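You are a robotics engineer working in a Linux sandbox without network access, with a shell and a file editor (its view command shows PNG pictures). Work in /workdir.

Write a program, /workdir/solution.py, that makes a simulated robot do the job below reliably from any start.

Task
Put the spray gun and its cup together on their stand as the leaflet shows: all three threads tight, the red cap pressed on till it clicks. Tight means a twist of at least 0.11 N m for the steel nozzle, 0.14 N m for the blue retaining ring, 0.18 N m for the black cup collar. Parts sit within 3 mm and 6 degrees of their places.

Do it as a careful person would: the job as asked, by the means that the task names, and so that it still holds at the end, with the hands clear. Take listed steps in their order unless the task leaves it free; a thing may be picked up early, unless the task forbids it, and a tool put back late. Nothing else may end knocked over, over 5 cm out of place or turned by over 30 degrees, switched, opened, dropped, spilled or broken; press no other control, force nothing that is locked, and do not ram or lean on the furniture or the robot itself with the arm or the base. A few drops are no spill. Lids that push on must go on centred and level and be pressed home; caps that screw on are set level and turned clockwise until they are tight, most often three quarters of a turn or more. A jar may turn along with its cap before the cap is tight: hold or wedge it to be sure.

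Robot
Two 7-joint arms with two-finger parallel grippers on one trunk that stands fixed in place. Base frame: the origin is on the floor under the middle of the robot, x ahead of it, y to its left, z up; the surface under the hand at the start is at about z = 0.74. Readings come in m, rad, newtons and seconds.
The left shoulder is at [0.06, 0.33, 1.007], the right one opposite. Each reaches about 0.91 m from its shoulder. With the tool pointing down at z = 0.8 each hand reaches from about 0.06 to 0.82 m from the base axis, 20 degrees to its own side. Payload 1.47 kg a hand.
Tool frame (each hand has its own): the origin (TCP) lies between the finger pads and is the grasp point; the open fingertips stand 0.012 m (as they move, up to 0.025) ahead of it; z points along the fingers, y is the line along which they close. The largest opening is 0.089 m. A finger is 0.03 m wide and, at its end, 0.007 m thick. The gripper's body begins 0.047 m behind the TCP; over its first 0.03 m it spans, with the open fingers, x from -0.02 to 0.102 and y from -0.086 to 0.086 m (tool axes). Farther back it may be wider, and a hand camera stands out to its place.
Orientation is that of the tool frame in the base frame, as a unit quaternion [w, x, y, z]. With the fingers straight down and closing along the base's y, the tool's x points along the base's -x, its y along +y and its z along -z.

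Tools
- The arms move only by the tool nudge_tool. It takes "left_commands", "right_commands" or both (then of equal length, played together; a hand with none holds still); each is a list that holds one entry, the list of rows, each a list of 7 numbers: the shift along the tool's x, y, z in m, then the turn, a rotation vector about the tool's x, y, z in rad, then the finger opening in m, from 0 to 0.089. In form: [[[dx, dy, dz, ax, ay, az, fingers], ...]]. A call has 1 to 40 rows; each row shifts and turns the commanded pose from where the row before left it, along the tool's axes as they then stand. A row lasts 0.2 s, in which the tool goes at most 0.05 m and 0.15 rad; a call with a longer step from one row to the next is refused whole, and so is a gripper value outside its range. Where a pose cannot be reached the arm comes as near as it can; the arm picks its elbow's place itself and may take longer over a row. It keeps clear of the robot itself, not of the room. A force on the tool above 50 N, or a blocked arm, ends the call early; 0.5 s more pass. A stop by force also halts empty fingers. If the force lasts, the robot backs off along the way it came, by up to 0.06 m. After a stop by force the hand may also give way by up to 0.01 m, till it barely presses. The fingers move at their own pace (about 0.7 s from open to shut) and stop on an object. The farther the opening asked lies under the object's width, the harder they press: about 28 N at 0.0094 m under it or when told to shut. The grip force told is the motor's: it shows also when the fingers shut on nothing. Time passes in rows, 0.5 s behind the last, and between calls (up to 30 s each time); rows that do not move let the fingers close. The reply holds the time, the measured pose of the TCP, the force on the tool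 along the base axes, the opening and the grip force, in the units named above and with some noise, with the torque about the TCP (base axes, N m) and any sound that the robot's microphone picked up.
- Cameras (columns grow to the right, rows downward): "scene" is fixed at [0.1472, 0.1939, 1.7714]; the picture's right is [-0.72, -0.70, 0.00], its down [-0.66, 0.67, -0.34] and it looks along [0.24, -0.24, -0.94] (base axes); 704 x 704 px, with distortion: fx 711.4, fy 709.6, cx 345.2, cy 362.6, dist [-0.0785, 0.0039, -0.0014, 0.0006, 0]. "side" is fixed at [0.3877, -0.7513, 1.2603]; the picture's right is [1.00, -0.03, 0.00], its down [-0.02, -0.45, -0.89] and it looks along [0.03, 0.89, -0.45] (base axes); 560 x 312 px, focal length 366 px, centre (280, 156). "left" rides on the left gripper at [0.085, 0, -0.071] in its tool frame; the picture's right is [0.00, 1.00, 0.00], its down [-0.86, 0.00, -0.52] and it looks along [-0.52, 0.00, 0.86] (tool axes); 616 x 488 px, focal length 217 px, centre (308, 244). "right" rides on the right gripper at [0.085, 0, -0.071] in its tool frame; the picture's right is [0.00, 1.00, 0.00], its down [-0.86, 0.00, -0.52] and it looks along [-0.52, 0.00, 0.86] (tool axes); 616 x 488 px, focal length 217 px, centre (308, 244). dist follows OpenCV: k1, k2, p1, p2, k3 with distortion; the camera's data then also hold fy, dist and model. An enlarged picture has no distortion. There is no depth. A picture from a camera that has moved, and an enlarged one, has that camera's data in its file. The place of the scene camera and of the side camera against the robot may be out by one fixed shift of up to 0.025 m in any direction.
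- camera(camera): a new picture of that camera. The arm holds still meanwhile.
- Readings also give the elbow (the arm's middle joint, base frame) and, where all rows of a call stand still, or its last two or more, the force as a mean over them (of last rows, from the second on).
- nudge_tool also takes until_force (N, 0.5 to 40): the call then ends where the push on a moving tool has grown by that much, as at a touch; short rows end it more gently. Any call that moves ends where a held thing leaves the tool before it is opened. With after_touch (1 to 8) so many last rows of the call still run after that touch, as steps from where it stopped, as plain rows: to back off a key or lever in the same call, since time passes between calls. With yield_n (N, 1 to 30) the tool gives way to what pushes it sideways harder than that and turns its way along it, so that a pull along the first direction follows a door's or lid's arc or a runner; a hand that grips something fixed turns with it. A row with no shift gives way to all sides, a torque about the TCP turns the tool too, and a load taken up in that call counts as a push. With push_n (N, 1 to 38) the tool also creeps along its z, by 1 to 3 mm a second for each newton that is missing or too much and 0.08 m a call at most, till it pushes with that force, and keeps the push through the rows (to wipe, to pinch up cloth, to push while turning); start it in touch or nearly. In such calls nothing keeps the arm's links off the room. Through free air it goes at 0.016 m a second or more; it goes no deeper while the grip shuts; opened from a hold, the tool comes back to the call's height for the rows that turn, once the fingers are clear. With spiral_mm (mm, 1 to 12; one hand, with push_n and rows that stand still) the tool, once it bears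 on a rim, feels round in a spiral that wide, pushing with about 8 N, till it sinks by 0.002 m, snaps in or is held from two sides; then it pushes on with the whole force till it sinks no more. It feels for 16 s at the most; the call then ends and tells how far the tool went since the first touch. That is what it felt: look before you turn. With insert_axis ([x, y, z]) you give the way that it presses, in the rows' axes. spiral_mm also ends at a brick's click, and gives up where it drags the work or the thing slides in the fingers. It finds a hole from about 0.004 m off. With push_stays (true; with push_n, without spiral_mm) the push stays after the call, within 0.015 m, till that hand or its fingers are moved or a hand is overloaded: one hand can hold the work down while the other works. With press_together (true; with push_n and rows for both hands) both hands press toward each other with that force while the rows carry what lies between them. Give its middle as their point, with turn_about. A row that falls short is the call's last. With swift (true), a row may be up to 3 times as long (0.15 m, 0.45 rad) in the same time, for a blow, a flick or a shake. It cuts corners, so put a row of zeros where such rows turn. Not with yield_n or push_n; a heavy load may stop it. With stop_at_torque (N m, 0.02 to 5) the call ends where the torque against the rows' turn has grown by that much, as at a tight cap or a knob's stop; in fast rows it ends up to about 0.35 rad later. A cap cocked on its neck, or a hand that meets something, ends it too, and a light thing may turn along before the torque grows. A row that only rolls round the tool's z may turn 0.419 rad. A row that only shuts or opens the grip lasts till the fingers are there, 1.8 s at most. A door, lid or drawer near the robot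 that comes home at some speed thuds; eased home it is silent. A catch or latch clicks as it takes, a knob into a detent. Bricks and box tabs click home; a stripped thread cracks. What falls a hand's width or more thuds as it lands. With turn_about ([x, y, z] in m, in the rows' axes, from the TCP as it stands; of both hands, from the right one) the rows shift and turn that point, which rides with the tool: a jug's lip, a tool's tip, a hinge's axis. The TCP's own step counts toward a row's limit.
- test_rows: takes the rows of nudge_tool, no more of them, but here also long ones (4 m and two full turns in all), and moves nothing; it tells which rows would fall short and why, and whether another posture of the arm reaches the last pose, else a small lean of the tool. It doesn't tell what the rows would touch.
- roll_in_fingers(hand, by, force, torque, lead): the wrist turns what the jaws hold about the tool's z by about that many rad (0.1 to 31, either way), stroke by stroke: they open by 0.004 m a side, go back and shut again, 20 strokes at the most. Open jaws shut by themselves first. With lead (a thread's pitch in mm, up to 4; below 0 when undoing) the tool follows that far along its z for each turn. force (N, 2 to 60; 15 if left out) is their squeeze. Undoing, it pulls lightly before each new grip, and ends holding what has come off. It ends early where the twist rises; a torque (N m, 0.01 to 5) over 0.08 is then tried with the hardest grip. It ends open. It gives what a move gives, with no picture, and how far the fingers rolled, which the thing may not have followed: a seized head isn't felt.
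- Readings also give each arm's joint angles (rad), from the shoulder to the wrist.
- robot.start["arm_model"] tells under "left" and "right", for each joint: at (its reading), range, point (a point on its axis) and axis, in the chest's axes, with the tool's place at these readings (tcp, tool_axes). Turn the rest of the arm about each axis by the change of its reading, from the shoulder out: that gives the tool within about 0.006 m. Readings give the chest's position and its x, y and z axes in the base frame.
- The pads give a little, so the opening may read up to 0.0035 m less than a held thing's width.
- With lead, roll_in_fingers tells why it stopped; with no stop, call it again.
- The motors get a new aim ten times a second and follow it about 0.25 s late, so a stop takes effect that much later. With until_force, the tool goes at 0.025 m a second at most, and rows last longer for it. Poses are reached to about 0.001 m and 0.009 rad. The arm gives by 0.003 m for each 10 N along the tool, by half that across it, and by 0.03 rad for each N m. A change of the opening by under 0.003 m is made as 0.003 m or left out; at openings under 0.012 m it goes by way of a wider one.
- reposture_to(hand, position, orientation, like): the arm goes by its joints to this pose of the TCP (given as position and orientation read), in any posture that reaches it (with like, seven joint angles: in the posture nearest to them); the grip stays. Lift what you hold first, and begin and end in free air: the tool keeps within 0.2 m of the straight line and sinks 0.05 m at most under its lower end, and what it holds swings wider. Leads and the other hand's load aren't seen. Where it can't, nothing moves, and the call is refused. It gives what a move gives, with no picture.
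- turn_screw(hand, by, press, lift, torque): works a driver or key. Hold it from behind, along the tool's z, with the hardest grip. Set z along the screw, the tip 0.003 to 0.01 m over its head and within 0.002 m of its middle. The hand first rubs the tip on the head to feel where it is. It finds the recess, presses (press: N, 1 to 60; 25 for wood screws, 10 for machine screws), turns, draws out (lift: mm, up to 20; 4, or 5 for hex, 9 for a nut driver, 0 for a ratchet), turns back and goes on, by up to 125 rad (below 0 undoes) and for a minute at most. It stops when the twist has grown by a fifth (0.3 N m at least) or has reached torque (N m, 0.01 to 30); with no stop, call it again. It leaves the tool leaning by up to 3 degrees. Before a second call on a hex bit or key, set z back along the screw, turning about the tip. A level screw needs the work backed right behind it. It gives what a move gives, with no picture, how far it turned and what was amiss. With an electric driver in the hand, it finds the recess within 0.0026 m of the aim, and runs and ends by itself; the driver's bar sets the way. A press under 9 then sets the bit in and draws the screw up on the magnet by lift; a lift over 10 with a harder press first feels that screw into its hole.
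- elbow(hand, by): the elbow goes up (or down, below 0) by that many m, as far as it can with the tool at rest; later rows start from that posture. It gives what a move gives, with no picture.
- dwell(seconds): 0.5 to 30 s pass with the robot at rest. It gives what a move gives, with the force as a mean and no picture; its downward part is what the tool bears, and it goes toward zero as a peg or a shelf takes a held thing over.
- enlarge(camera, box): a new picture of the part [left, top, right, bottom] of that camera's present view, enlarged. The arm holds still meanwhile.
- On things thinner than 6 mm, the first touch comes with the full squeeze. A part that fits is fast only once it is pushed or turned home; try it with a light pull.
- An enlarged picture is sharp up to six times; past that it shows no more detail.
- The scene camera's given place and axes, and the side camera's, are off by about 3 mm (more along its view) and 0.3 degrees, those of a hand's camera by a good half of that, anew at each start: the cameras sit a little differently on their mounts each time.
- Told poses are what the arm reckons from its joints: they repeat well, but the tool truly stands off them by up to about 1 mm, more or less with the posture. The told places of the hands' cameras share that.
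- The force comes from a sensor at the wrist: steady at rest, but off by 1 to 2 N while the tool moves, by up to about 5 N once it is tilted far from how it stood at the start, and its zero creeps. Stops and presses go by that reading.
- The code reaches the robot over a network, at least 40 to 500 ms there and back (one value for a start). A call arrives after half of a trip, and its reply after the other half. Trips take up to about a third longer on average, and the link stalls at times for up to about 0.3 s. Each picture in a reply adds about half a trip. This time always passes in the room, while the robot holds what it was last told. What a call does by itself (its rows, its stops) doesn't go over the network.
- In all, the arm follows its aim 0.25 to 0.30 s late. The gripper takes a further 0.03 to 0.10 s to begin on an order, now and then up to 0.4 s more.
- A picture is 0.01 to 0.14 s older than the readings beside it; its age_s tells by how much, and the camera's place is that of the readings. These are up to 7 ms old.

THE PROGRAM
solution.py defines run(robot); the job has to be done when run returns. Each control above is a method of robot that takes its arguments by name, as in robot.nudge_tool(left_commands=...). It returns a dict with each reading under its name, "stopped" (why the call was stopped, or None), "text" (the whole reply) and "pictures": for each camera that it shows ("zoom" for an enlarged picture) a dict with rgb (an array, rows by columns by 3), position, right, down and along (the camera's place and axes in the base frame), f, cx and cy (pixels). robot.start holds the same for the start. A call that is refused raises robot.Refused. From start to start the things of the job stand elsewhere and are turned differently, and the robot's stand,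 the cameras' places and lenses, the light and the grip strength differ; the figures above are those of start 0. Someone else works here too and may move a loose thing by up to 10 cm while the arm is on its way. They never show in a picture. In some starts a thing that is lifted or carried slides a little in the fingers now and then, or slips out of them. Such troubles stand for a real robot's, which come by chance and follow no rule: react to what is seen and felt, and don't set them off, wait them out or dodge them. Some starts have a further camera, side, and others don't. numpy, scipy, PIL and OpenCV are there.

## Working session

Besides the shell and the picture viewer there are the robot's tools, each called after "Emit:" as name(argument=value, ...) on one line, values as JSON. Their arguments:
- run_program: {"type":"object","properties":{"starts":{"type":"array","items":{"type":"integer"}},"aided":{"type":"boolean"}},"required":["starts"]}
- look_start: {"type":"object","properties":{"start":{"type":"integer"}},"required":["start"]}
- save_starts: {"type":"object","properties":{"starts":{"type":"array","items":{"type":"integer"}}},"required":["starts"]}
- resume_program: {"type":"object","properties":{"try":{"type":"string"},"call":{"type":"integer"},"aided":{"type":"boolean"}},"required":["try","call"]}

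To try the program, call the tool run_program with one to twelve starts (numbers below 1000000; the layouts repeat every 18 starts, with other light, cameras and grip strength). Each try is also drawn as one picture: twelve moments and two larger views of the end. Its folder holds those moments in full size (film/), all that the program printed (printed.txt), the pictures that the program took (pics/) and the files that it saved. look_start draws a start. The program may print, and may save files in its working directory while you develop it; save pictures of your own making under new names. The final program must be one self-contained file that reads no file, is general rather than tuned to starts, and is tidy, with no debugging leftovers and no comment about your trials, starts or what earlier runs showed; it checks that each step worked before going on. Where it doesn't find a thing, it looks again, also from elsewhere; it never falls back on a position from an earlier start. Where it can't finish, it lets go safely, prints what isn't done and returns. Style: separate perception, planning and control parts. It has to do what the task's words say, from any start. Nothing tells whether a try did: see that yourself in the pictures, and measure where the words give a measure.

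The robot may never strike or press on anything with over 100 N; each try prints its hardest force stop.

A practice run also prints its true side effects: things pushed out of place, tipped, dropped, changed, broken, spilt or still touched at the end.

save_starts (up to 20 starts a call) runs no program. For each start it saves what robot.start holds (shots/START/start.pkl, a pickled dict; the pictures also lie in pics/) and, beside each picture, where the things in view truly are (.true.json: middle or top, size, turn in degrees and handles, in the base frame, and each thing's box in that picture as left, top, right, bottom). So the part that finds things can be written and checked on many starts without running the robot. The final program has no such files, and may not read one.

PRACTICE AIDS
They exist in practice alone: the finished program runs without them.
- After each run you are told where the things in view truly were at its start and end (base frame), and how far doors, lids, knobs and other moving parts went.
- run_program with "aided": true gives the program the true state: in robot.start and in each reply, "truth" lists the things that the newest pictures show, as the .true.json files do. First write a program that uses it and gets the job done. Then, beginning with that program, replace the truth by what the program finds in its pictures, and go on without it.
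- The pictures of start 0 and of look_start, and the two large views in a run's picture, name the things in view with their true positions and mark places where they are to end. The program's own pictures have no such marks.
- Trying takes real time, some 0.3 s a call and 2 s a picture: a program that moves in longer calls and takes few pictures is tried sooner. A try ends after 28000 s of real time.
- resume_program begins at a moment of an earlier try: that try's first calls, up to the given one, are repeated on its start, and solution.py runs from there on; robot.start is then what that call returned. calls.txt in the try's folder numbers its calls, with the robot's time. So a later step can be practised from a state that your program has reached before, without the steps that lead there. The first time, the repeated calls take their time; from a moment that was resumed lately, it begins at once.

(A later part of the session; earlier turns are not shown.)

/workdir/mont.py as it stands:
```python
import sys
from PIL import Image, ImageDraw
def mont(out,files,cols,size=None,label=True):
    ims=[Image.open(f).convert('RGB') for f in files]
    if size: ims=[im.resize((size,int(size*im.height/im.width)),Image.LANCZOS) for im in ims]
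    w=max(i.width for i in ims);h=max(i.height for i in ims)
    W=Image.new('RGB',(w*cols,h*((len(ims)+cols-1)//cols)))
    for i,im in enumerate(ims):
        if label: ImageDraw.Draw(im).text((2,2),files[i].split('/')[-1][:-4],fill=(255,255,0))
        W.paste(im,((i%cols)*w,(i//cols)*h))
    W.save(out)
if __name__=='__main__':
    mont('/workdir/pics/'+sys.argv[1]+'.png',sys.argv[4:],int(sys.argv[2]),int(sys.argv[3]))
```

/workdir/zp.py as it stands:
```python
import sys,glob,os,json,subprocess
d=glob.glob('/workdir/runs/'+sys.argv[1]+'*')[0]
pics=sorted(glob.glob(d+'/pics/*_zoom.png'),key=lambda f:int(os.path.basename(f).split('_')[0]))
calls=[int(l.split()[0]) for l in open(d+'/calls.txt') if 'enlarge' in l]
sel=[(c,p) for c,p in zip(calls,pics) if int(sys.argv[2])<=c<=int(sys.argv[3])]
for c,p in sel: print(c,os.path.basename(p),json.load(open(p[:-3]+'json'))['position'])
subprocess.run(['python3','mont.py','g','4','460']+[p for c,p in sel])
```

View /workdir/pics/g246.png

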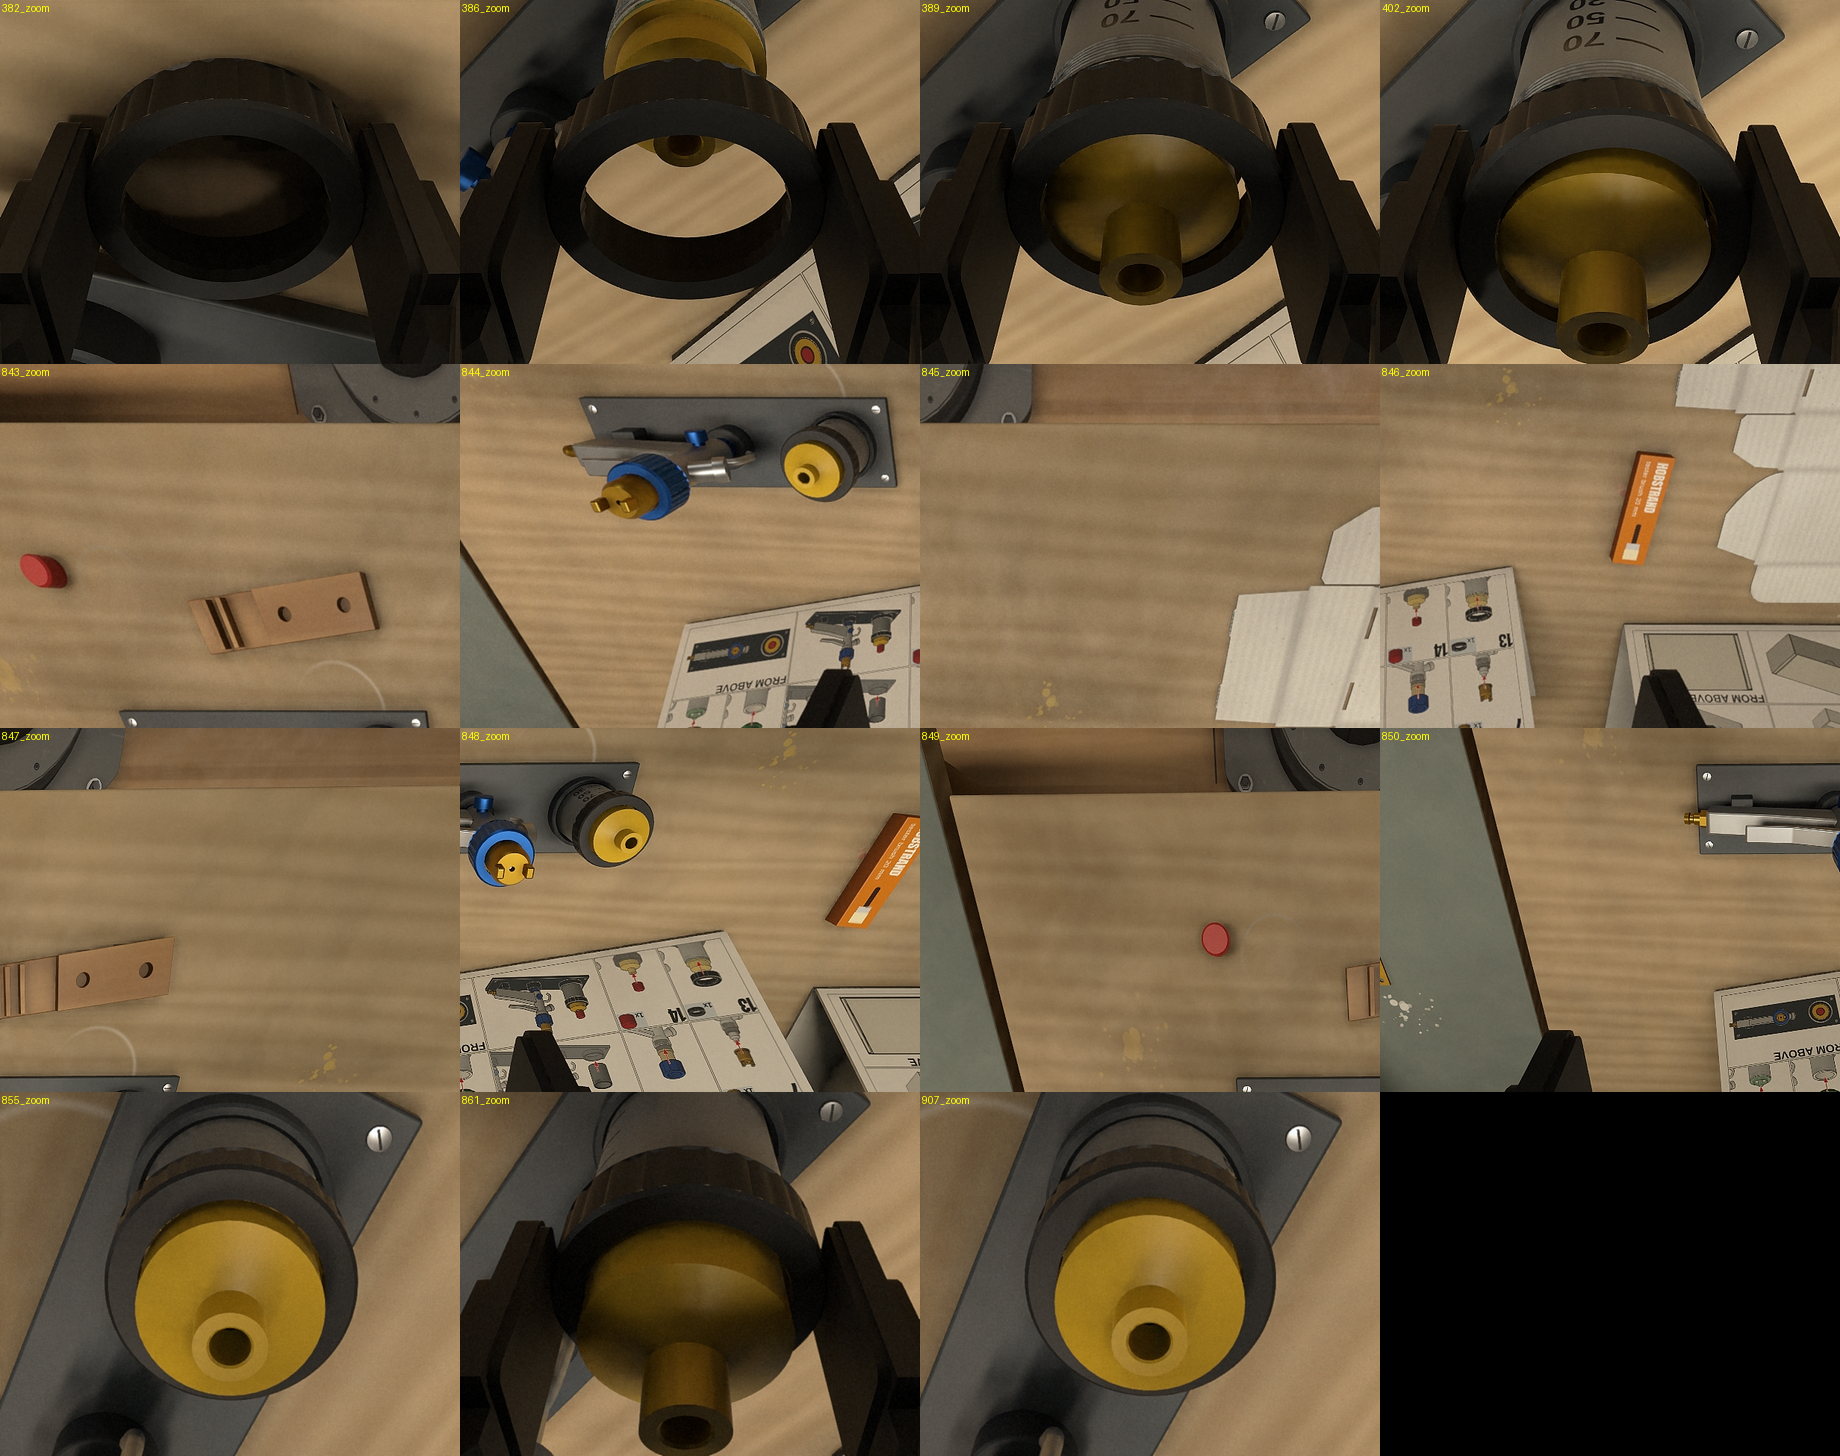

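```bash
cd /workdir && python3 zp.py 047_start251 165 241 | awk '{print $1,$2,$3,$4,$5}' | cut -c1-90; cp pics/g.png pics/g251a.png
```

```text
165 198_zoom.png [0.6414, -0.0294, 1.0274]
167 200_zoom.png [0.7778, -0.0626, 1.0271]
169 202_zoom.png [0.697, -0.1775, 1.0267]
172 206_zoom.png [0.5938, -0.1035, 1.0414]
174 208_zoom.png [0.6218, -0.0867, 0.8855]
180 214_zoom.png [0.6177, -0.0868, 0.8486]
188 223_zoom.png [0.6045, -0.0732, 1.0295]
190 225_zoom.png [0.6023, -0.0721, 0.8748]
197 233_zoom.png [0.6025, -0.0728, 0.8376]
204 241_zoom.png [0.4458, 0.2587, 1.2212]
205 242_zoom.png [0.4457, 0.2587, 1.2212]
206 243_zoom.png [0.4457, 0.2587, 1.2212]
207 244_zoom.png [0.4457, 0.2587, 1.2212]
208 245_zoom.png [0.4453, -0.1014, 1.22]
209 246_zoom.png [0.4453, -0.1014, 1.22]
210 247_zoom.png [0.4453, -0.1013, 1.22]
211 248_zoom.png [0.4453, -0.1013, 1.22]
216 253_zoom.png [0.6278, -0.0774, 1.0271]
218 255_zoom.png [0.7637, -0.1191, 1.027]
220 258_zoom.png [0.6751, -0.2296, 1.028]
226 265_zoom.png [0.4892, -0.0468, 1.0287]
228 267_zoom.png [0.6299, -0.0416, 1.0291]
230 269_zoom.png [0.5762, 0.088, 1.0289]
236 276_zoom.png [0.3992, -0.1104, 1.0273]
238 278_zoom.png [0.4261, 0.0272, 1.0276]
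240 280_zoom.png [0.2886, 0.0026, 1.0272]
```

View /workdir/pics/g251a.png

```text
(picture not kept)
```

```bash
cd /workdir && ls src; grep -n "^def \|^class " src/c_*.py src/d_*.py | cut -c1-130; cat dv.py | head -60; cat runs/047_start251/pics/253_zoom.json
```

```text
a_geometry.py
b_parts.py
c_fitting.py
d_survey.py
d_tipped.py
e_bench.py
g_reach.py
h_grasp.py
i_righting.py
k_arm.py
m_job.py
src/c_fitting.py:7:def sample(image, pixels):
src/c_fitting.py:15:def camera_axes(picture):
src/c_fitting.py:19:class View:
src/c_fitting.py:77:class Fit:
src/c_fitting.py:82:def expected_edges(view, shape, pose, others=(), spacing=MM):
src/c_fitting.py:93:def edge_scores(view, shape, pose, shifts, step, others=(), pool=np.mean):
src/c_fitting.py:102:def search(views, shape, pose, reach, others=(), directions=np.eye(3)[:2]):
src/c_fitting.py:115:def snap(view, shape, pose, reach, others=()):
src/c_fitting.py:136:def edge_misfit(view, matches, pose, camera=None):
src/c_fitting.py:143:def support(views, shape, pose, others=()):
src/c_fitting.py:148:def refine(views, shape, start, height_slack=0.0, tilt_slack=0.0, others=()):
src/c_fitting.py:169:def locate(views, shape, guess, reach, height_slack=0.0, tilt_slack=0.0, others=()):
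src/c_fitting.py:173:class Marks:
src/d_survey.py:11:class Overview(View):
src/d_survey.py:70:def find_plate(overviews):
src/d_survey.py:85:def find_stand(overviews):
src/d_survey.py:96:def calibrate(views, gun, seat):
src/d_survey.py:124:def rated(overview, part, pose):
src/d_survey.py:131:def sightings(overviews, part, stand, covered):
src/d_survey.py:147:def find_parts(overviews, parts, stand, bodies, ruled_out):
src/d_survey.py:160:def find_sheets(overviews, stand, bodies):
src/d_survey.py:186:def find_clutter(overviews, stand, bodies):
src/d_survey.py:198:def measure_part(views, part, guess, reach, heights, others):
src/d_survey.py:209:def height_on_axis(view, part, place, others):
src/d_survey.py:226:def horn_heading(views, cap):
src/d_tipped.py:11:def bench_tints(overviews, stand, bodies):
src/d_tipped.py:22:def new_things(points, tints, former_tints, part, last_place):
src/d_tipped.py:38:def fit_anyhow(views, part, point, reach, others):
src/d_tipped.py:85:def at_rest(part, pose):
import glob,pickle,sys
exec(''.join(open(f).read() for f in sorted(glob.glob('/workdir/src/[a-y]_*.py'))))
from rect import grid
CAM_IN_TOOL=Pose([0.085,0,-0.071],np.array([[0,1,0],[-0.8566,0,-0.516],[-0.516,0,0.8566]]).T)
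def loadview(f,opening=0.0887,err=np.zeros(6)):
    p=pickle.load(open(f,'rb'))
    if isinstance(p,dict):
        cam=Pose(p['position'],np.stack([p['right'],p['down'],p['along']],1))
        return View(p,cam*CAM_IN_TOOL.inverse(),opening,err)
    return p
def overlay(view,shape,pose,others=(),size=450,text='',pad=1.35,gamma=0.75):
    pts,n,found,tr=snap(view,shape,pose,0.4*MM,others)
    allp=view.project(pose.outward(shape.edges(pose.inward(view.camera.origin))[0]))
    c=(allp.min(0)+allp.max(0))/2;h=(allp.max(0)-allp.min(0)).max()/2*pad;k=size/2/h
    M=np.array([[k,0,size/2-k*(c[0]-.5)-.5],[0,k,size/2-k*(c[1]-.5)-.5]])
    im=cv2.warpAffine(np.ascontiguousarray(view.rgb[:,:,::-1]),M,(size,size),flags=cv2.INTER_CUBIC)
    im=(255*(im/255.)**gamma).astype('uint8')
    for p,t in zip(view.project(pose.outward(pts)),tr):
        q=(p-c)*k+size/2-.5
        cv2.circle(im,(int(q[0]*16),int(q[1]*16)),12,(0,255,0) if t>0.5 else (255,0,255),-1,cv2.LINE_AA,4)
    cv2.putText(im,text,(2,12),0,0.45,(0,0,0),3);cv2.putText(im,text,(2,12),0,0.45,(0,255,255))
    return im
def lv(f,err=None):
    d=pickle.load(open(f,'rb'));v=View(d['pic'],Pose(*d['tool']),d['opening'],np.zeros(6) if err is None else err)
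    if err is None: v.camera=Pose(*d['camera'])
    return v
def lj(f):
    d=pickle.load(open(f+'.pkl','rb'));v=View({**d['pic'],'rgb':cv2.imread(f+'.jpg')[:,:,::-1].copy()},Pose(*d['tool']),d['opening'],np.zeros(6));v.camera=Pose(*d['camera']);return v
np.set_printoptions(precision=2,suppress=True,linewidth=200)
{"position": [0.6278, -0.0774, 1.0271], "right": [0.786, 0.6182, 0.0058], "down": [0.5258, -0.6735, 0.5195], "along": [0.325, -0.4054, -0.8544], "f": 1297.8, "cx": 305.0, "cy": 558.0, "age_s": 0.033}
```

```bash
cd /workdir && f=$(grep -l "def fit_anyhow" src/*.py); echo $f; cat $f
```

```text
src/d_tipped.py


# =============================================================================
# Perception: parts that have fallen
# =============================================================================

TINT_STEP = 2 * MM
LEVELS = BENCH + np.array([0, 0.008, 0.016])        # the bench, the stand's plate and the decks of the parts block


def bench_tints(overviews, stand, bodies):
    """A grid over the bench, and each overview's colours there; NaN where the hand or a body is in the way."""
    points = stand.outward(grid_over(BENCH_TOP, TINT_STEP, BENCH + 0.008))
    layers = []
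    for view in overviews:
        tints = view.tints_at(points)
        hidden = (tints == 0).all(axis=-1) | (sample(view.outlines(bodies), view.project(points)) > 0)
        layers.append(np.where(hidden[..., None], np.nan, tints))
    return points, np.array(layers)


def new_things(points, tints, former_tints, part, last_place):
    """Places where something has turned up that may be a lost part; the likeliest first."""
    known = np.nan_to_num([*former_tints, 0 * former_tints[0]])
    change = np.min([norm((tints - np.roll(layer, shift, (0, 1))) / [0.3, 0.07, 0.07]) for layer in known
                     for shift in ((0, 0), (1, 0), (-1, 0), (0, 1), (0, -1))], axis=0)
    evidence = np.clip(change - 0.6, 0, 1) / (1 + part.colour_misfit(tints) / 30)
    seen = np.isfinite(evidence).sum(axis=0)
    score = cv2.GaussianBlur(np.nansum(evidence, axis=0) / (1 + seen / 2), (0, 0), 0.4 * part.size / TINT_STEP)
    score /= 1 + norm((points - last_place)[..., :2]) / 0.3
    places = []
    while score.max() > 0.05:
        places.append(points.reshape(-1, 3)[np.argmax(score)])
        score[norm(points - places[-1]) < part.size + 0.015] = 0
    return places


def fit_anyhow(views, part, point, reach, others):
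    """The pose of a part that lies near a point in any attitude, from close views; None if they do not show it.

    It is the pose that explains the most edges, with a liking for those that rest low and on a known level.
    """
    shape = COILS if part is SPRING else part.shape
    edge_length = np.pi * shape.outline[:, 0].sum() + 2 * shape.height

    def total(scores, axis):
        return np.maximum(scores, -0.25).sum(axis)

    def best_shifted(middle, axes, shifts, step):
        pose, grain = Pose(middle - axes @ part.middle, axes), 0.6 * MM if part is SPRING else step
        matched = np.mean([edge_scores(view, shape, pose, shifts, grain, others, total) for view in views], axis=0)
        lowest = pose.origin[2] - shape.hang(axes)
        gaps = np.abs(lowest + shifts[:, 2:] - LEVELS).min(axis=1)
        scores = (matched * max(2 * grain, shape.radius / 8) / edge_length
                  - 0.1 * (middle[2] - lowest) / part.size - 10 * np.clip(gaps - step, 0, 4 * MM))
        return Fit(pose.shifted(shifts[np.argmax(scores)]), scores.max())

    def polished(fit, step):
        cube = np.array(list(product((-step, 0, step), repeat=3)))
        turns = [turn(way / part.size) for way in cube[cube[:, 2] == 0]]
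        for _ in range(3):
            fit = max((best_shifted(fit.pose.outward(part.middle), fit.pose.axes @ more, cube, step) for more in turns),
                      key=lambda fit: fit.support)
        return fit

    step, fits = min(part.size / 10, shape.radius / 2), []
    square = np.array([[-reach, -reach], [reach, reach]])
    shifts = np.concatenate([grid_over(square, step, rise).reshape(-1, 3) for rise in LEVELS - BENCH])
    for index, tilt in enumerate(np.arccos(np.linspace(1, 0, 300) if part.reversible else np.linspace(1, -1, 600))):
        axes = leaning(index * GOLDEN_ANGLE, tilt)
        on_bench = np.append(point[:2], BENCH + shape.hang(axes) + axes[2] @ part.middle)
        fits.append(best_shifted(on_bench, axes, shifts, step))
    for count in (20, 6, 3):
        fits.sort(key=lambda fit: -fit.support)
        unlike = [fit for index, fit in enumerate(fits)
                  if all(fit.pose.axes[:, 2] @ better.pose.axes[:, 2] < 0.97 for better in fits[:index])]
        step = max(step / 2, 0.5 * MM)
        fits = [polished(fit, step) for fit in unlike[:count]]
    best = max(fits, key=lambda fit: fit.support)
    if best.support < 0.2 or support(views, part.shape, best.pose, others) < 0.38 * part.clarity:
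        return None
    return at_rest(part, best.pose)


def at_rest(part, pose):
    """The pose, laid exactly onto a side of the part and onto a known level, if it is close to them."""
    x, y, z = pose.axes[:, 2]
    tilt = np.arccos(np.clip(z, -1, 1))
    turned = min(part.shape.resting_tilts - tilt, key=abs)
    axes = leaning(np.arctan2(y, x), tilt + turned * (abs(turned) < np.radians(4.5)))
    pose = Pose(pose.outward(part.middle) - axes @ part.middle, axes)
    gap = min(pose.origin[2] - part.shape.hang(axes) - LEVELS, key=abs)
    return pose.shifted(-UP * gap * (abs(gap) < 2 * MM))
```

```bash
cd /workdir && cat src/c_fitting.py | sed -n 1,172p; grep -n -i "NOZZLE\b" src/b_parts.py; grep -n "clarity" src/*.py
```

```text
# =============================================================================
# Perception: fitting shapes to pictures
# =============================================================================

def sample(image, pixels):
    """Values of an image at (column, row) places; the border is repeated."""
    flat = (pixels.reshape(-1, 2) - 0.5).astype(np.float32)
    grid = np.resize(flat, (len(flat) // 1024 + 1, 1024, 2))
    values = cv2.remap(image, grid, None, cv2.INTER_LINEAR, borderMode=cv2.BORDER_REPLICATE)
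    return values.reshape(-1, *image.shape[2:])[:len(flat)].reshape(pixels.shape[:-1] + image.shape[2:])


def camera_axes(picture):
    return Rotation.from_matrix(np.stack([picture["right"], picture["down"], picture["along"]], 1)).as_matrix()


class View:
    """A picture of a hand's camera, with the pose of that hand and its opening."""

    def __init__(self, picture, tool, opening, mount_error):
        self.picture, self.rgb = picture, picture["rgb"]
        self.focal = picture["f"]
        self.centre = np.array([picture["cx"], picture["cy"]])
        self.size = np.array(self.rgb.shape[1::-1])
        self.told = Pose(picture["position"], camera_axes(picture))
        self.tool, self.opening = tool, opening
        self.camera = self.corrected(mount_error)
        self._tensors = {}

    def corrected(self, mount_error):
        """The camera's pose, given its shift and turn on the mount in its own axes."""
        return self.told * Pose(mount_error[:3], turn(mount_error[3:]))

    def project(self, points, camera=None):
        local = (camera or self.camera).inward(points)
        return self.centre + self.focal * local[..., :2] / np.maximum(local[..., 2:], 1e-3)

    def pixels_per_metre(self, point):
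        return self.focal / max(self.camera.inward(point)[2], 1e-3)

    def shows(self, points, margin=0.5 * MM):
        """Which points lie inside the picture and are not hidden by the hand itself?"""
        pixels = self.project(points)
        inside = ((pixels > 3) & (pixels < self.size - 3)).all(axis=-1)
        boxes = hand_boxes(self.opening)[:-2] + np.array([-margin, margin])[:, None]
        return inside & ~boxes_hide(boxes, self.tool.inward(points), self.tool.inward(self.camera.origin))

    def outlines(self, bodies, margin=3):
        """Mask of the picture's pixels that are covered by convex bodies, each given by its points."""
        mask = np.zeros(self.rgb.shape[:2], np.uint8)
        for body in bodies:
            cv2.fillConvexPoly(mask, cv2.convexHull(np.round(self.project(body)).astype(np.int32)), 1)
        return cv2.dilate(mask, np.ones((2 * margin + 1,) * 2, np.uint8)).astype(np.float32)

    def contrast(self, pixels, normals, blur):
        """Squared colour gradient across and along an edge, in units of the picture's grain."""
        blur = round(blur * 4) / 4
        if blur not in self._tensors:
            image = cv2.GaussianBlur(np.log(self.rgb.astype(np.float32) + 25), (0, 0), blur)
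            dx, dy = (cv2.Sobel(image, cv2.CV_32F, *order, scale=blur / 8) for order in ((1, 0), (0, 1)))
            tensor = np.stack([(dx * dx).sum(2), (dx * dy).sum(2), (dy * dy).sum(2)], 2)
            self._tensors[blur] = tensor / (3 * np.median(tensor[..., 0] + tensor[..., 2]) + 0.025 ** 2)
        xx, xy, yy = np.moveaxis(sample(self._tensors[blur], pixels), -1, 0)
        across = np.maximum(xx * normals[..., 0] ** 2 + 2 * xy * normals[..., 0] * normals[..., 1]
                            + yy * normals[..., 1] ** 2, 0)
        return across, xx + yy - across

    def edge_score(self, pixels, normals, blur):
        """Near 1 on a clear edge with this normal, near -1 on one that crosses it."""
        across, along = self.contrast(pixels, normals, blur)
        return (across - along) / (across + along + 2 * np.sqrt(across) + 1)


@dataclass
class Fit:
    pose: Pose
    support: float          # share of the expected edges that the pictures show


def expected_edges(view, shape, pose, others=(), spacing=MM):
    """Edge points of a posed shape (in its own frame) that a view shows, and their normals in it."""
    points, directions = shape.edges(pose.inward(view.camera.origin), spacing)
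    world = pose.outward(points)
    seen = view.shows(world)
    for other, other_pose in others:
        seen &= ~other.hides(other_pose.inward(world), other_pose.inward(view.camera.origin))
    along = unit(view.project(pose.outward(points + 0.1 * MM * directions)) - view.project(world))
    return points[seen], np.stack([-along[seen, 1], along[seen, 0]], 1)


def edge_scores(view, shape, pose, shifts, step, others=(), pool=np.mean):
    """How well the shape's edges meet edges of the picture, for each shift of its pose."""
    points, normals = expected_edges(view, shape, pose, others, max(2 * step, shape.radius / 8))
    if len(points) < 12:
        return np.zeros(len(shifts))
    blur = np.clip(0.5 * step * view.pixels_per_metre(pose.origin), 1.0, 9.0)
    return pool(view.edge_score(view.project(pose.outward(points) + shifts[:, None]), normals, blur), axis=1)


def search(views, shape, pose, reach, others=(), directions=np.eye(3)[:2]):
    """Shift the pose along two directions, by up to reach, to where the edges fit best."""
    while True:
        step = max(reach / 12, 0.25 * MM)
        line = np.arange(-np.ceil(reach / step), np.ceil(reach / step) + 1) * step
        shifts = np.stack(np.meshgrid(line, line), -1).reshape(-1, 2) @ directions
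        scores = sum(edge_scores(view, shape, pose, shifts, step, others) for view in views)
        pose = pose.shifted(shifts[np.argmax(scores)])
        if step < 0.5 * MM:
            return pose
        reach = 2.5 * step


def snap(view, shape, pose, reach, others=()):
    """Find, for each expected edge point, the picture's edge within reach of it."""
    points, normals = expected_edges(view, shape, pose, others)
    if not len(points):
        return points, normals, normals, np.zeros(0)
    reach = max(reach * view.pixels_per_metre(pose.origin), 1.5)
    offsets = np.linspace(-reach, reach, 25)
    pixels = view.project(pose.outward(points))
    across, along = view.contrast(pixels[:, None] + normals[:, None] * offsets[:, None], normals[:, None], 1.25)
    strength = np.sqrt(across)
    inner = strength[:, 1:-1]
    peaks = (inner > strength[:, :-2]) & (inner >= strength[:, 2:]) & (across > 3 * along)[:, 1:-1]
    trust = peaks * inner ** 2 / (inner ** 2 + 1)
    best = np.argmax(trust * np.sqrt(inner) * np.exp(-1.5 * (offsets[1:-1] / reach) ** 2), axis=1)
    rows = np.arange(len(points))
    before, at, after = (strength[rows, best + k] for k in range(3))
    fraction = np.clip(0.5 * (before - after) / np.minimum(before - 2 * at + after, -1e-9), -0.5, 0.5)
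    found = offsets[best + 1] + fraction * (offsets[1] - offsets[0])
    return points, normals, pixels + normals * found[:, None], trust[rows, best]


def edge_misfit(view, matches, pose, camera=None):
    """Weighted distances (in units of 0.15 mm) between expected and found edges."""
    points, normals, found, trust = matches
    gaps = ((view.project(pose.outward(points), camera) - found) * normals).sum(axis=1)
    return np.sqrt(trust) * gaps / max(0.15 * MM * view.pixels_per_metre(pose.origin), 0.5)


def support(views, shape, pose, others=()):
    trust = np.concatenate([snap(view, shape, pose, 0.4 * MM, others)[3] for view in views])
    return float(trust.mean()) if len(trust) >= 20 else 0.0


def refine(views, shape, start, height_slack=0.0, tilt_slack=0.0, others=()):
    """Least-squares pose of a shape; the slacks tell how far its height and tilt may be off."""
    slack = np.array([0.02, 0.02, height_slack, tilt_slack, tilt_slack])
    free = slack > 0

    def posed(values):
        change = np.zeros(6)
        change[:5][free] = values * slack[free]
        return Pose(start.origin + change[:3], start.axes @ turn(change[3:]))

    def misfit(values):
        pose = posed(values)
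        return np.concatenate([edge_misfit(v, m, pose) for v, m in zip(views, matches)] + [values] * 4)

    values = np.zeros(free.sum())
    for reach in (1.0 * MM, 0.7 * MM, 0.5 * MM, 0.4 * MM):
        matches = [snap(view, shape, posed(values), reach, others) for view in views]
        values = least_squares(misfit, values, loss="cauchy", x_scale="jac", max_nfev=12).x
    return Fit(posed(values), support(views, shape, posed(values), others))


def locate(views, shape, guess, reach, height_slack=0.0, tilt_slack=0.0, others=()):
    return refine(views, shape, search(views, shape, guess, reach, others), height_slack, tilt_slack, others)


105:NOZZLE = Part("steel nozzle", Shape([(7.7, 0), (10.5, 0), (10.5, 11), (6, 15), (5.2, 21), (1.2, 24), (0, 24),
133:LEAFLET_ORDER = (SPRING, NEEDLE, GASKET, BAFFLE, NOZZLE, AIR_CAP, RING, CUP, LINER, STRAINER, LID, COLLAR, RED_CAP)
src/b_parts.py:22:    clarity: float          # share of its outline's edges that a picture usually shows
src/d_survey.py:127:    edges = support([overview], part.shape, pose) / part.clarity
src/d_survey.py:206:    return fit if fit.support > 0.5 * part.clarity else None
src/d_tipped.py:80:    if best.support < 0.2 or support(views, part.shape, best.pose, others) < 0.38 * part.clarity:
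```

```bash
cd /workdir && cat src/b_parts.py; grep -n "def look_at" -A22 src/k_arm.py; grep -n "def places_to_search" -A25 src/e_bench.py; cat t31.py | head -40
```

```text
# =============================================================================
# The things of the job
# =============================================================================

BENCH = 0.740
PLATE = BENCH + 0.008
NECK = BENCH + 0.144
SEAT_FROM_GUN = 0.105
PITCH = 0.0015
THREAD_TURN = 3 * 2 * np.pi


@dataclass(frozen=True, eq=False)
class Part:
    """A loose part. Lengths are in m; the colour is (brightness, red - green, green - blue) against wood."""

    name: str
    shape: Shape
    colour: tuple
    clarity: float          # share of its outline's edges that a picture usually shows
    width: float            # between the jaws
    tips: float             # height of the fingertips over its foot while it is held
    home: str               # "gun" or "seat"
    rest: float             # height of its foot over that of its home once it is fitted
    entry: float            # height of its foot over that of its home as it starts to go on
    perch: float = 0.0      # height of its foot over the bench where it is kept
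    twist: float = 0.0      # torque that makes its thread tight
    room: float = -1.0      # height over its home down to which the fingertips have room; it slides on by itself
    settle: float = 0.0025  # height over its bearing from which it drops into place when it is let go
    ledge: float = 0.0      # height of a rim of its own that lies under the fingertips
    horns: float = 0.0      # by how much it stands out above its round shape
    reversible: bool = False

    @property
    def middle(self):
        return UP * self.shape.height / 2

    @property
    def bearing(self):
        """Height of its foot over that of its home as it lies on what takes it, before any thread is turned."""
        return self.entry if self.twist else self.rest

    @property
    def size(self):
        """Radius of the ball round its middle that holds it."""
        return float(np.hypot(self.shape.radius, self.shape.height / 2))

    @property
    def grip_top(self):
        """The height up to which it is wide enough for the jaws."""
        radii, heights = self.shape.outline.T
        return heights[radii > self.width / 2 - MM].max()

    @cached_property
    def tipping_angle(self):
        """The greatest tilt from which it falls back onto its foot."""
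        radii, heights = self.shape.outline.T
        return np.arctan2(radii[heights < 2 * MM].max(), self.shape.inner_points(50)[:, 2].mean())

    def colour_misfit(self, tints):
        """Squared distance, in tolerances, of colours from its own."""
        tolerance = np.array([0.17, 0.025, 0.03]) + np.array([0.15, 0.15, 0.2]) * np.hypot(*self.colour[1:])
        return (((tints - self.colour) / tolerance) ** 2).sum(axis=-1)

    def fits_between(self, opening):
        return -0.0035 < opening - self.width < 0.003


GUN_HEAD = Shape([(0, -30), (16.5, -30), (16.5, -18), (7.5, -18), (7.5, -1.2), (6.5, 0), (5.7, 0),
                  (4.9, -1.2), (4.9, -28), (0, -28)])
CUP_SEAT = Shape([(26.3, 0), (30.9, 0), (30.9, 12.8), (29.9, 13.8), (27.9, 13.8), (26.3, 12.3)])
COILS = Shape([(3.2, 0)] + [(4.2, z) for z in np.linspace(0, 24, 17)] + [(3.2, 24)])

HORN_TOP = np.array([(7.1, -3.3, 36.7), (11.6, -3.3, 36.7), (11.6, 3.3, 36.7), (7.1, 3.3, 36.7)]) * MM

# The parts block round the gasket's axis, with x away from the needle: its upper deck, lower deck and rails.
NEEDLE_FROM_GASKET = 0.055
BLOCK_BOXES = np.array([[(-0.125, -0.020, BENCH), (-0.035, 0.020, BENCH + 0.016)],
                        [(-0.035, -0.020, BENCH), (0.025, 0.020, BENCH + 0.008)],
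                        [(-0.008, -0.020, BENCH), (0.008, 0.020, BENCH + 0.016)]])

# In the stand's frame, which has the gun on its z axis and x towards the seat; boxes by low and high corner.
STAND_MIDDLE, STAND_HALF_SIZE = 0.011, np.array([0.139, 0.042])
BENCH_TOP = np.array([(-0.318, -0.330), (0.450, 0.226)])
STAND_BOXES = np.array([[(-0.128, -0.042, BENCH), (0.150, 0.042, PLATE)],
                        [(-0.150, -0.010, 0.775), (-0.110, 0.010, 0.815)],
                        [(-0.115, -0.016, PLATE), (-0.075, 0.016, 0.832)],
                        [(-0.080, -0.012, 0.790), (-0.015, 0.012, 0.845)],
                        [(0.015, -0.011, 0.790), (0.042, 0.011, 0.847)],
                        [(-0.019, -0.019, PLATE), (0.019, 0.019, 0.800)],
                        [(-0.014, -0.014, 0.800), (0.014, 0.014, 0.855)],
                        [(-0.010, 0.010, 0.780), (0.010, 0.030, 0.800)]])

SPRING = Part("needle spring", Shape([(3.2, 0), (4.5, 0), (4.5, 24), (3.2, 24)]),
              (-0.27, -0.07, -0.12), 0.6, 0.009, 0.010, "gun", -0.070, 0.0, room=0.0015, reversible=True)
NEEDLE = Part("paint needle", Shape([(0, 0), (4.5, 0), (4.5, 33), (2, 35), (2, 54), (0.7, 59), (0, 59)]),
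              (-0.72, 0.22, 0.64), 0.6, 0.009, 0.015, "gun", -0.046, 0.0, perch=0.006, room=0.0015)
GASKET = Part("white gasket", Shape([(7.9, 0.6), (15, 0.6), (15, 2.4), (7.9, 2.4)]),
              (0.42, -0.13, -0.20), 0.95, 0.030, -0.004, "gun", -0.018, 0.0, perch=0.016, room=-0.0175,
              reversible=True)
BAFFLE = Part("black baffle ring", Shape([(7.9, 0.7), (15, 0.7), (15, 8.3), (14.3, 9), (7.9, 9)]),
              (-0.63, -0.09, -0.17), 0.87, 0.030, 0.002, "gun", -0.015, 0.0, reversible=True)
NOZZLE = Part("steel nozzle", Shape([(7.7, 0), (10.5, 0), (10.5, 11), (6, 15), (5.2, 21), (1.2, 24), (0, 24),
                                     (0, 8), (7.7, 8)]),
              (-0.25, -0.08, -0.14), 0.72, 0.021, 0.003, "gun", -0.006, -0.0015, twist=0.11)
AIR_CAP = Part("brass air cap", Shape([(11.2, 0), (15.4, 0), (15.4, 4), (13.5, 4), (13.5, 24), (11, 28),
                                       (1.8, 28), (1.8, 22), (11.2, 22)]),
               (-0.38, 0.12, 0.75), 0.75, 0.027, 0.007, "gun", -0.006, 0.005, ledge=0.0045, horns=0.0087)
RING = Part("blue retaining ring", Shape([(17.2, 0), (20.5, 0), (21.4, 1), (21.4, 24.2), (20, 25.8),
                                          (14, 25.8), (14, 22.2), (17.2, 22.2)]),
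            (-0.65, -0.58, -0.62), 0.8, 0.043, 0.005, "gun", -0.024, -0.0195, twist=0.14)
CUP = Part("grey outer cup", Shape([(0, 0), (24, 0), (26, 1.1), (26, 64.1), (23.8, 64.1), (22.9, 62.8),
                                    (22.9, 4.3), (0, 4.3)]),
           (-0.42, -0.12, -0.17), 0.75, 0.051, 0.040, "seat", 0.0, 0.014)
LINER = Part("white cup liner", Shape([(0, 0), (20, 0), (22.4, 3), (22.4, 56), (25.5, 56), (25.5, 58.1),
                                       (20.6, 58.1), (19.9, 56.8), (19.9, 3.4), (0, 3.4)]),
             (0.03, -0.09, -0.14), 0.82, 0.049, 0.044, "seat", 0.008, 0.064, room=0.066)
STRAINER = Part("green strainer", Shape([(16.5, 0), (19.2, 0), (19.2, 6), (25.4, 6), (25.4, 8), (18, 8), (18, 12),
                                         (17, 13), (16, 13), (16, 7), (6, 7), (6, 21), (5, 22), (0, 22), (0, 6),
                                         (16.5, 6)]),
                (-0.35, -0.44, 0.06), 0.75, 0.012, 0.014, "seat", 0.060, 0.066, ledge=0.013)
LID = Part("yellow cup lid", Shape([(18.5, 0), (25.4, 0), (25.4, 3), (21.4, 3), (21.4, 18), (8, 24), (8, 36),
                                    (4.3, 36), (4.3, 22), (18.5, 16)]),
           (-0.18, 0.05, 0.70), 0.85, 0.043, 0.0055, "seat", 0.068, 0.073, ledge=0.004)
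COLLAR = Part("black cup collar", Shape([(26.5, 0), (29.8, 0), (30.1, 1), (30.1, 15.1), (29.2, 16.1), (22.3, 16.1),
                                         (22.3, 12.6), (26.5, 12.6)]),
              (-0.85, -0.08, -0.15), 0.87, 0.060, 0.003, "seat", 0.0577, 0.0622, twist=0.18, settle=0.014)
RED_CAP = Part("red spout cap", Shape([(8.5, 0), (10.9, 0), (10.9, 14.5), (9.5, 16.5), (0, 16.5), (0, 13), (8.5, 13)]),
               (-0.44, 0.70, -0.13), 0.82, 0.022, 0.003, "seat", 0.0968, 0.104)

LEAFLET_ORDER = (SPRING, NEEDLE, GASKET, BAFFLE, NOZZLE, AIR_CAP, RING, CUP, LINER, STRAINER, LID, COLLAR, RED_CAP)
87:    def look_at(self, point, radius):
88-        """An enlarged picture of a ball in space."""
89-        local = (self.pose * self.camera_in_tool).inward(point)
90-        depth = max(local[2], 0.03)
91-        centre = np.array([self.lens["cx"], self.lens["cy"]]) + self.lens["f"] * local[:2] / depth
92-        return self.enlarge(centre, 2.6 * self.lens["f"] * radius * norm(local) / depth ** 2)
93-
94-    def tiles(self):
95-        """Four enlargements that cover the bench from a survey pose."""
96-        focal, centre = self.lens["f"], np.array([self.lens["cx"], self.lens["cy"]])
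97-        outward = 1 if self.side == "left" else -1
98-        return [self.enlarge(centre + focal * np.array([across * outward, down]), 0.945 * focal)
99-                for across in (-0.66, 0.25) for down in (-0.75, -0.105)]
100-
101-    # ---- motion ----
102-
103-    def rows(self, waypoints, step=0.04):
104-        """Rows that lead through the waypoints and keep the wrist within its range."""
105-        rows, last, roll = [], self.pose, self.roll
106-        for goal in waypoints:
107-            for pose in self.reach.between(last, roll, goal, step):
108-                move = last.inverse() * pose
109-                rows.append([*move.origin.tolist(), *turn_vector(move.axes).tolist(), self.asked_opening])
89:    def places_to_search(self, part, last_place):
90-        """The likeliest places where something has turned up that may be a lost part, and then its last place."""
91-        places = new_things(self.grid, self.tints, self.first_tints, part, last_place)
92-        places = sorted(places, key=lambda place: self.ruled_out(part, place))[:3]
93-        return places + [last_place] * (not self.ruled_out(part, last_place))
94-
95-    def heights_for(self, part, foot):
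96-        """The heights at which a part may stand that is seen about at a foot."""
97-        surface = self.surface_at(foot)
98-        return {surface, foot[2], BENCH + part.perch} if part.perch else {surface, max(foot[2], surface)}
99-
100-    def standing(self, part, point):
101-        """The pose of a part that stands with its foot about at a point."""
102-        level = min(self.surface_at(point), BENCH + part.perch, key=lambda z: abs(z - point[2]))
103-        return Pose(point).at_height(level if abs(level - point[2]) < 3 * MM else point[2])
104-
105-    def forget_clutter(self, point, radius):
106-        self.clutter = self.clutter[norm((self.clutter - point)[:, :2]) > radius]
# offline: pinch + setting down from a pinch dump. t31.py run call
from t30 import *
def stand_of(run):
    log=open(f'runs/{run}/log.txt').read()
    cal=[ast.literal_eval(m) for m in re.findall(r'calibrate (\(.*\))',log)][:2]
    gun,seat=np.mean([c[1] for c in cal],0)/1000
    return Pose(gun*[1,1,0],turn(UP*np.arctan2(*(seat-gun)[1::-1])))
def case(run,call):
    name,o,ax,ob=pickle.load(open(f'runs/{run}/pinch_{call}.pkl','rb'));part={p.name:p for p in LEAFLET_ORDER}[name]
    s=int(run.split('start')[1])%18;st=pickle.load(open(f'shots/{s}/start.pkl','rb'))
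    R=[Reach(h,st['arm_model'][h],st['chest position']) for h in('left','right')]
    b=Bench(stand_of(run));ob=ob.astype(float);b.obstacles=lambda without=None:ob
    return part,Pose(o,ax),b,R
if __name__=='__main__':
  ims=[]
  for run,call in (('034_start162',227),('034_start163',362)):
    part,pose,b,R=case(run,call);ob=b.obstacles()
    reach,tool,pn=plan_pinch(part,pose,ob,R);rel=plan_release(part,pn.held,pn.width)
    sp=free_spots(part,b,reach);print(len(sp),np.degrees(rel.lean),rel.height,rel.opening)
    ok=[s for s in sp if plan_setting_down(part,pn.held,rel,s,ob,reach,3)];print(np.array(ok))
    ims.append(plot(ob,[.55,0.05],sp,k=750))
  cv2.imwrite('pics/g.png',np.hstack(ims))
```

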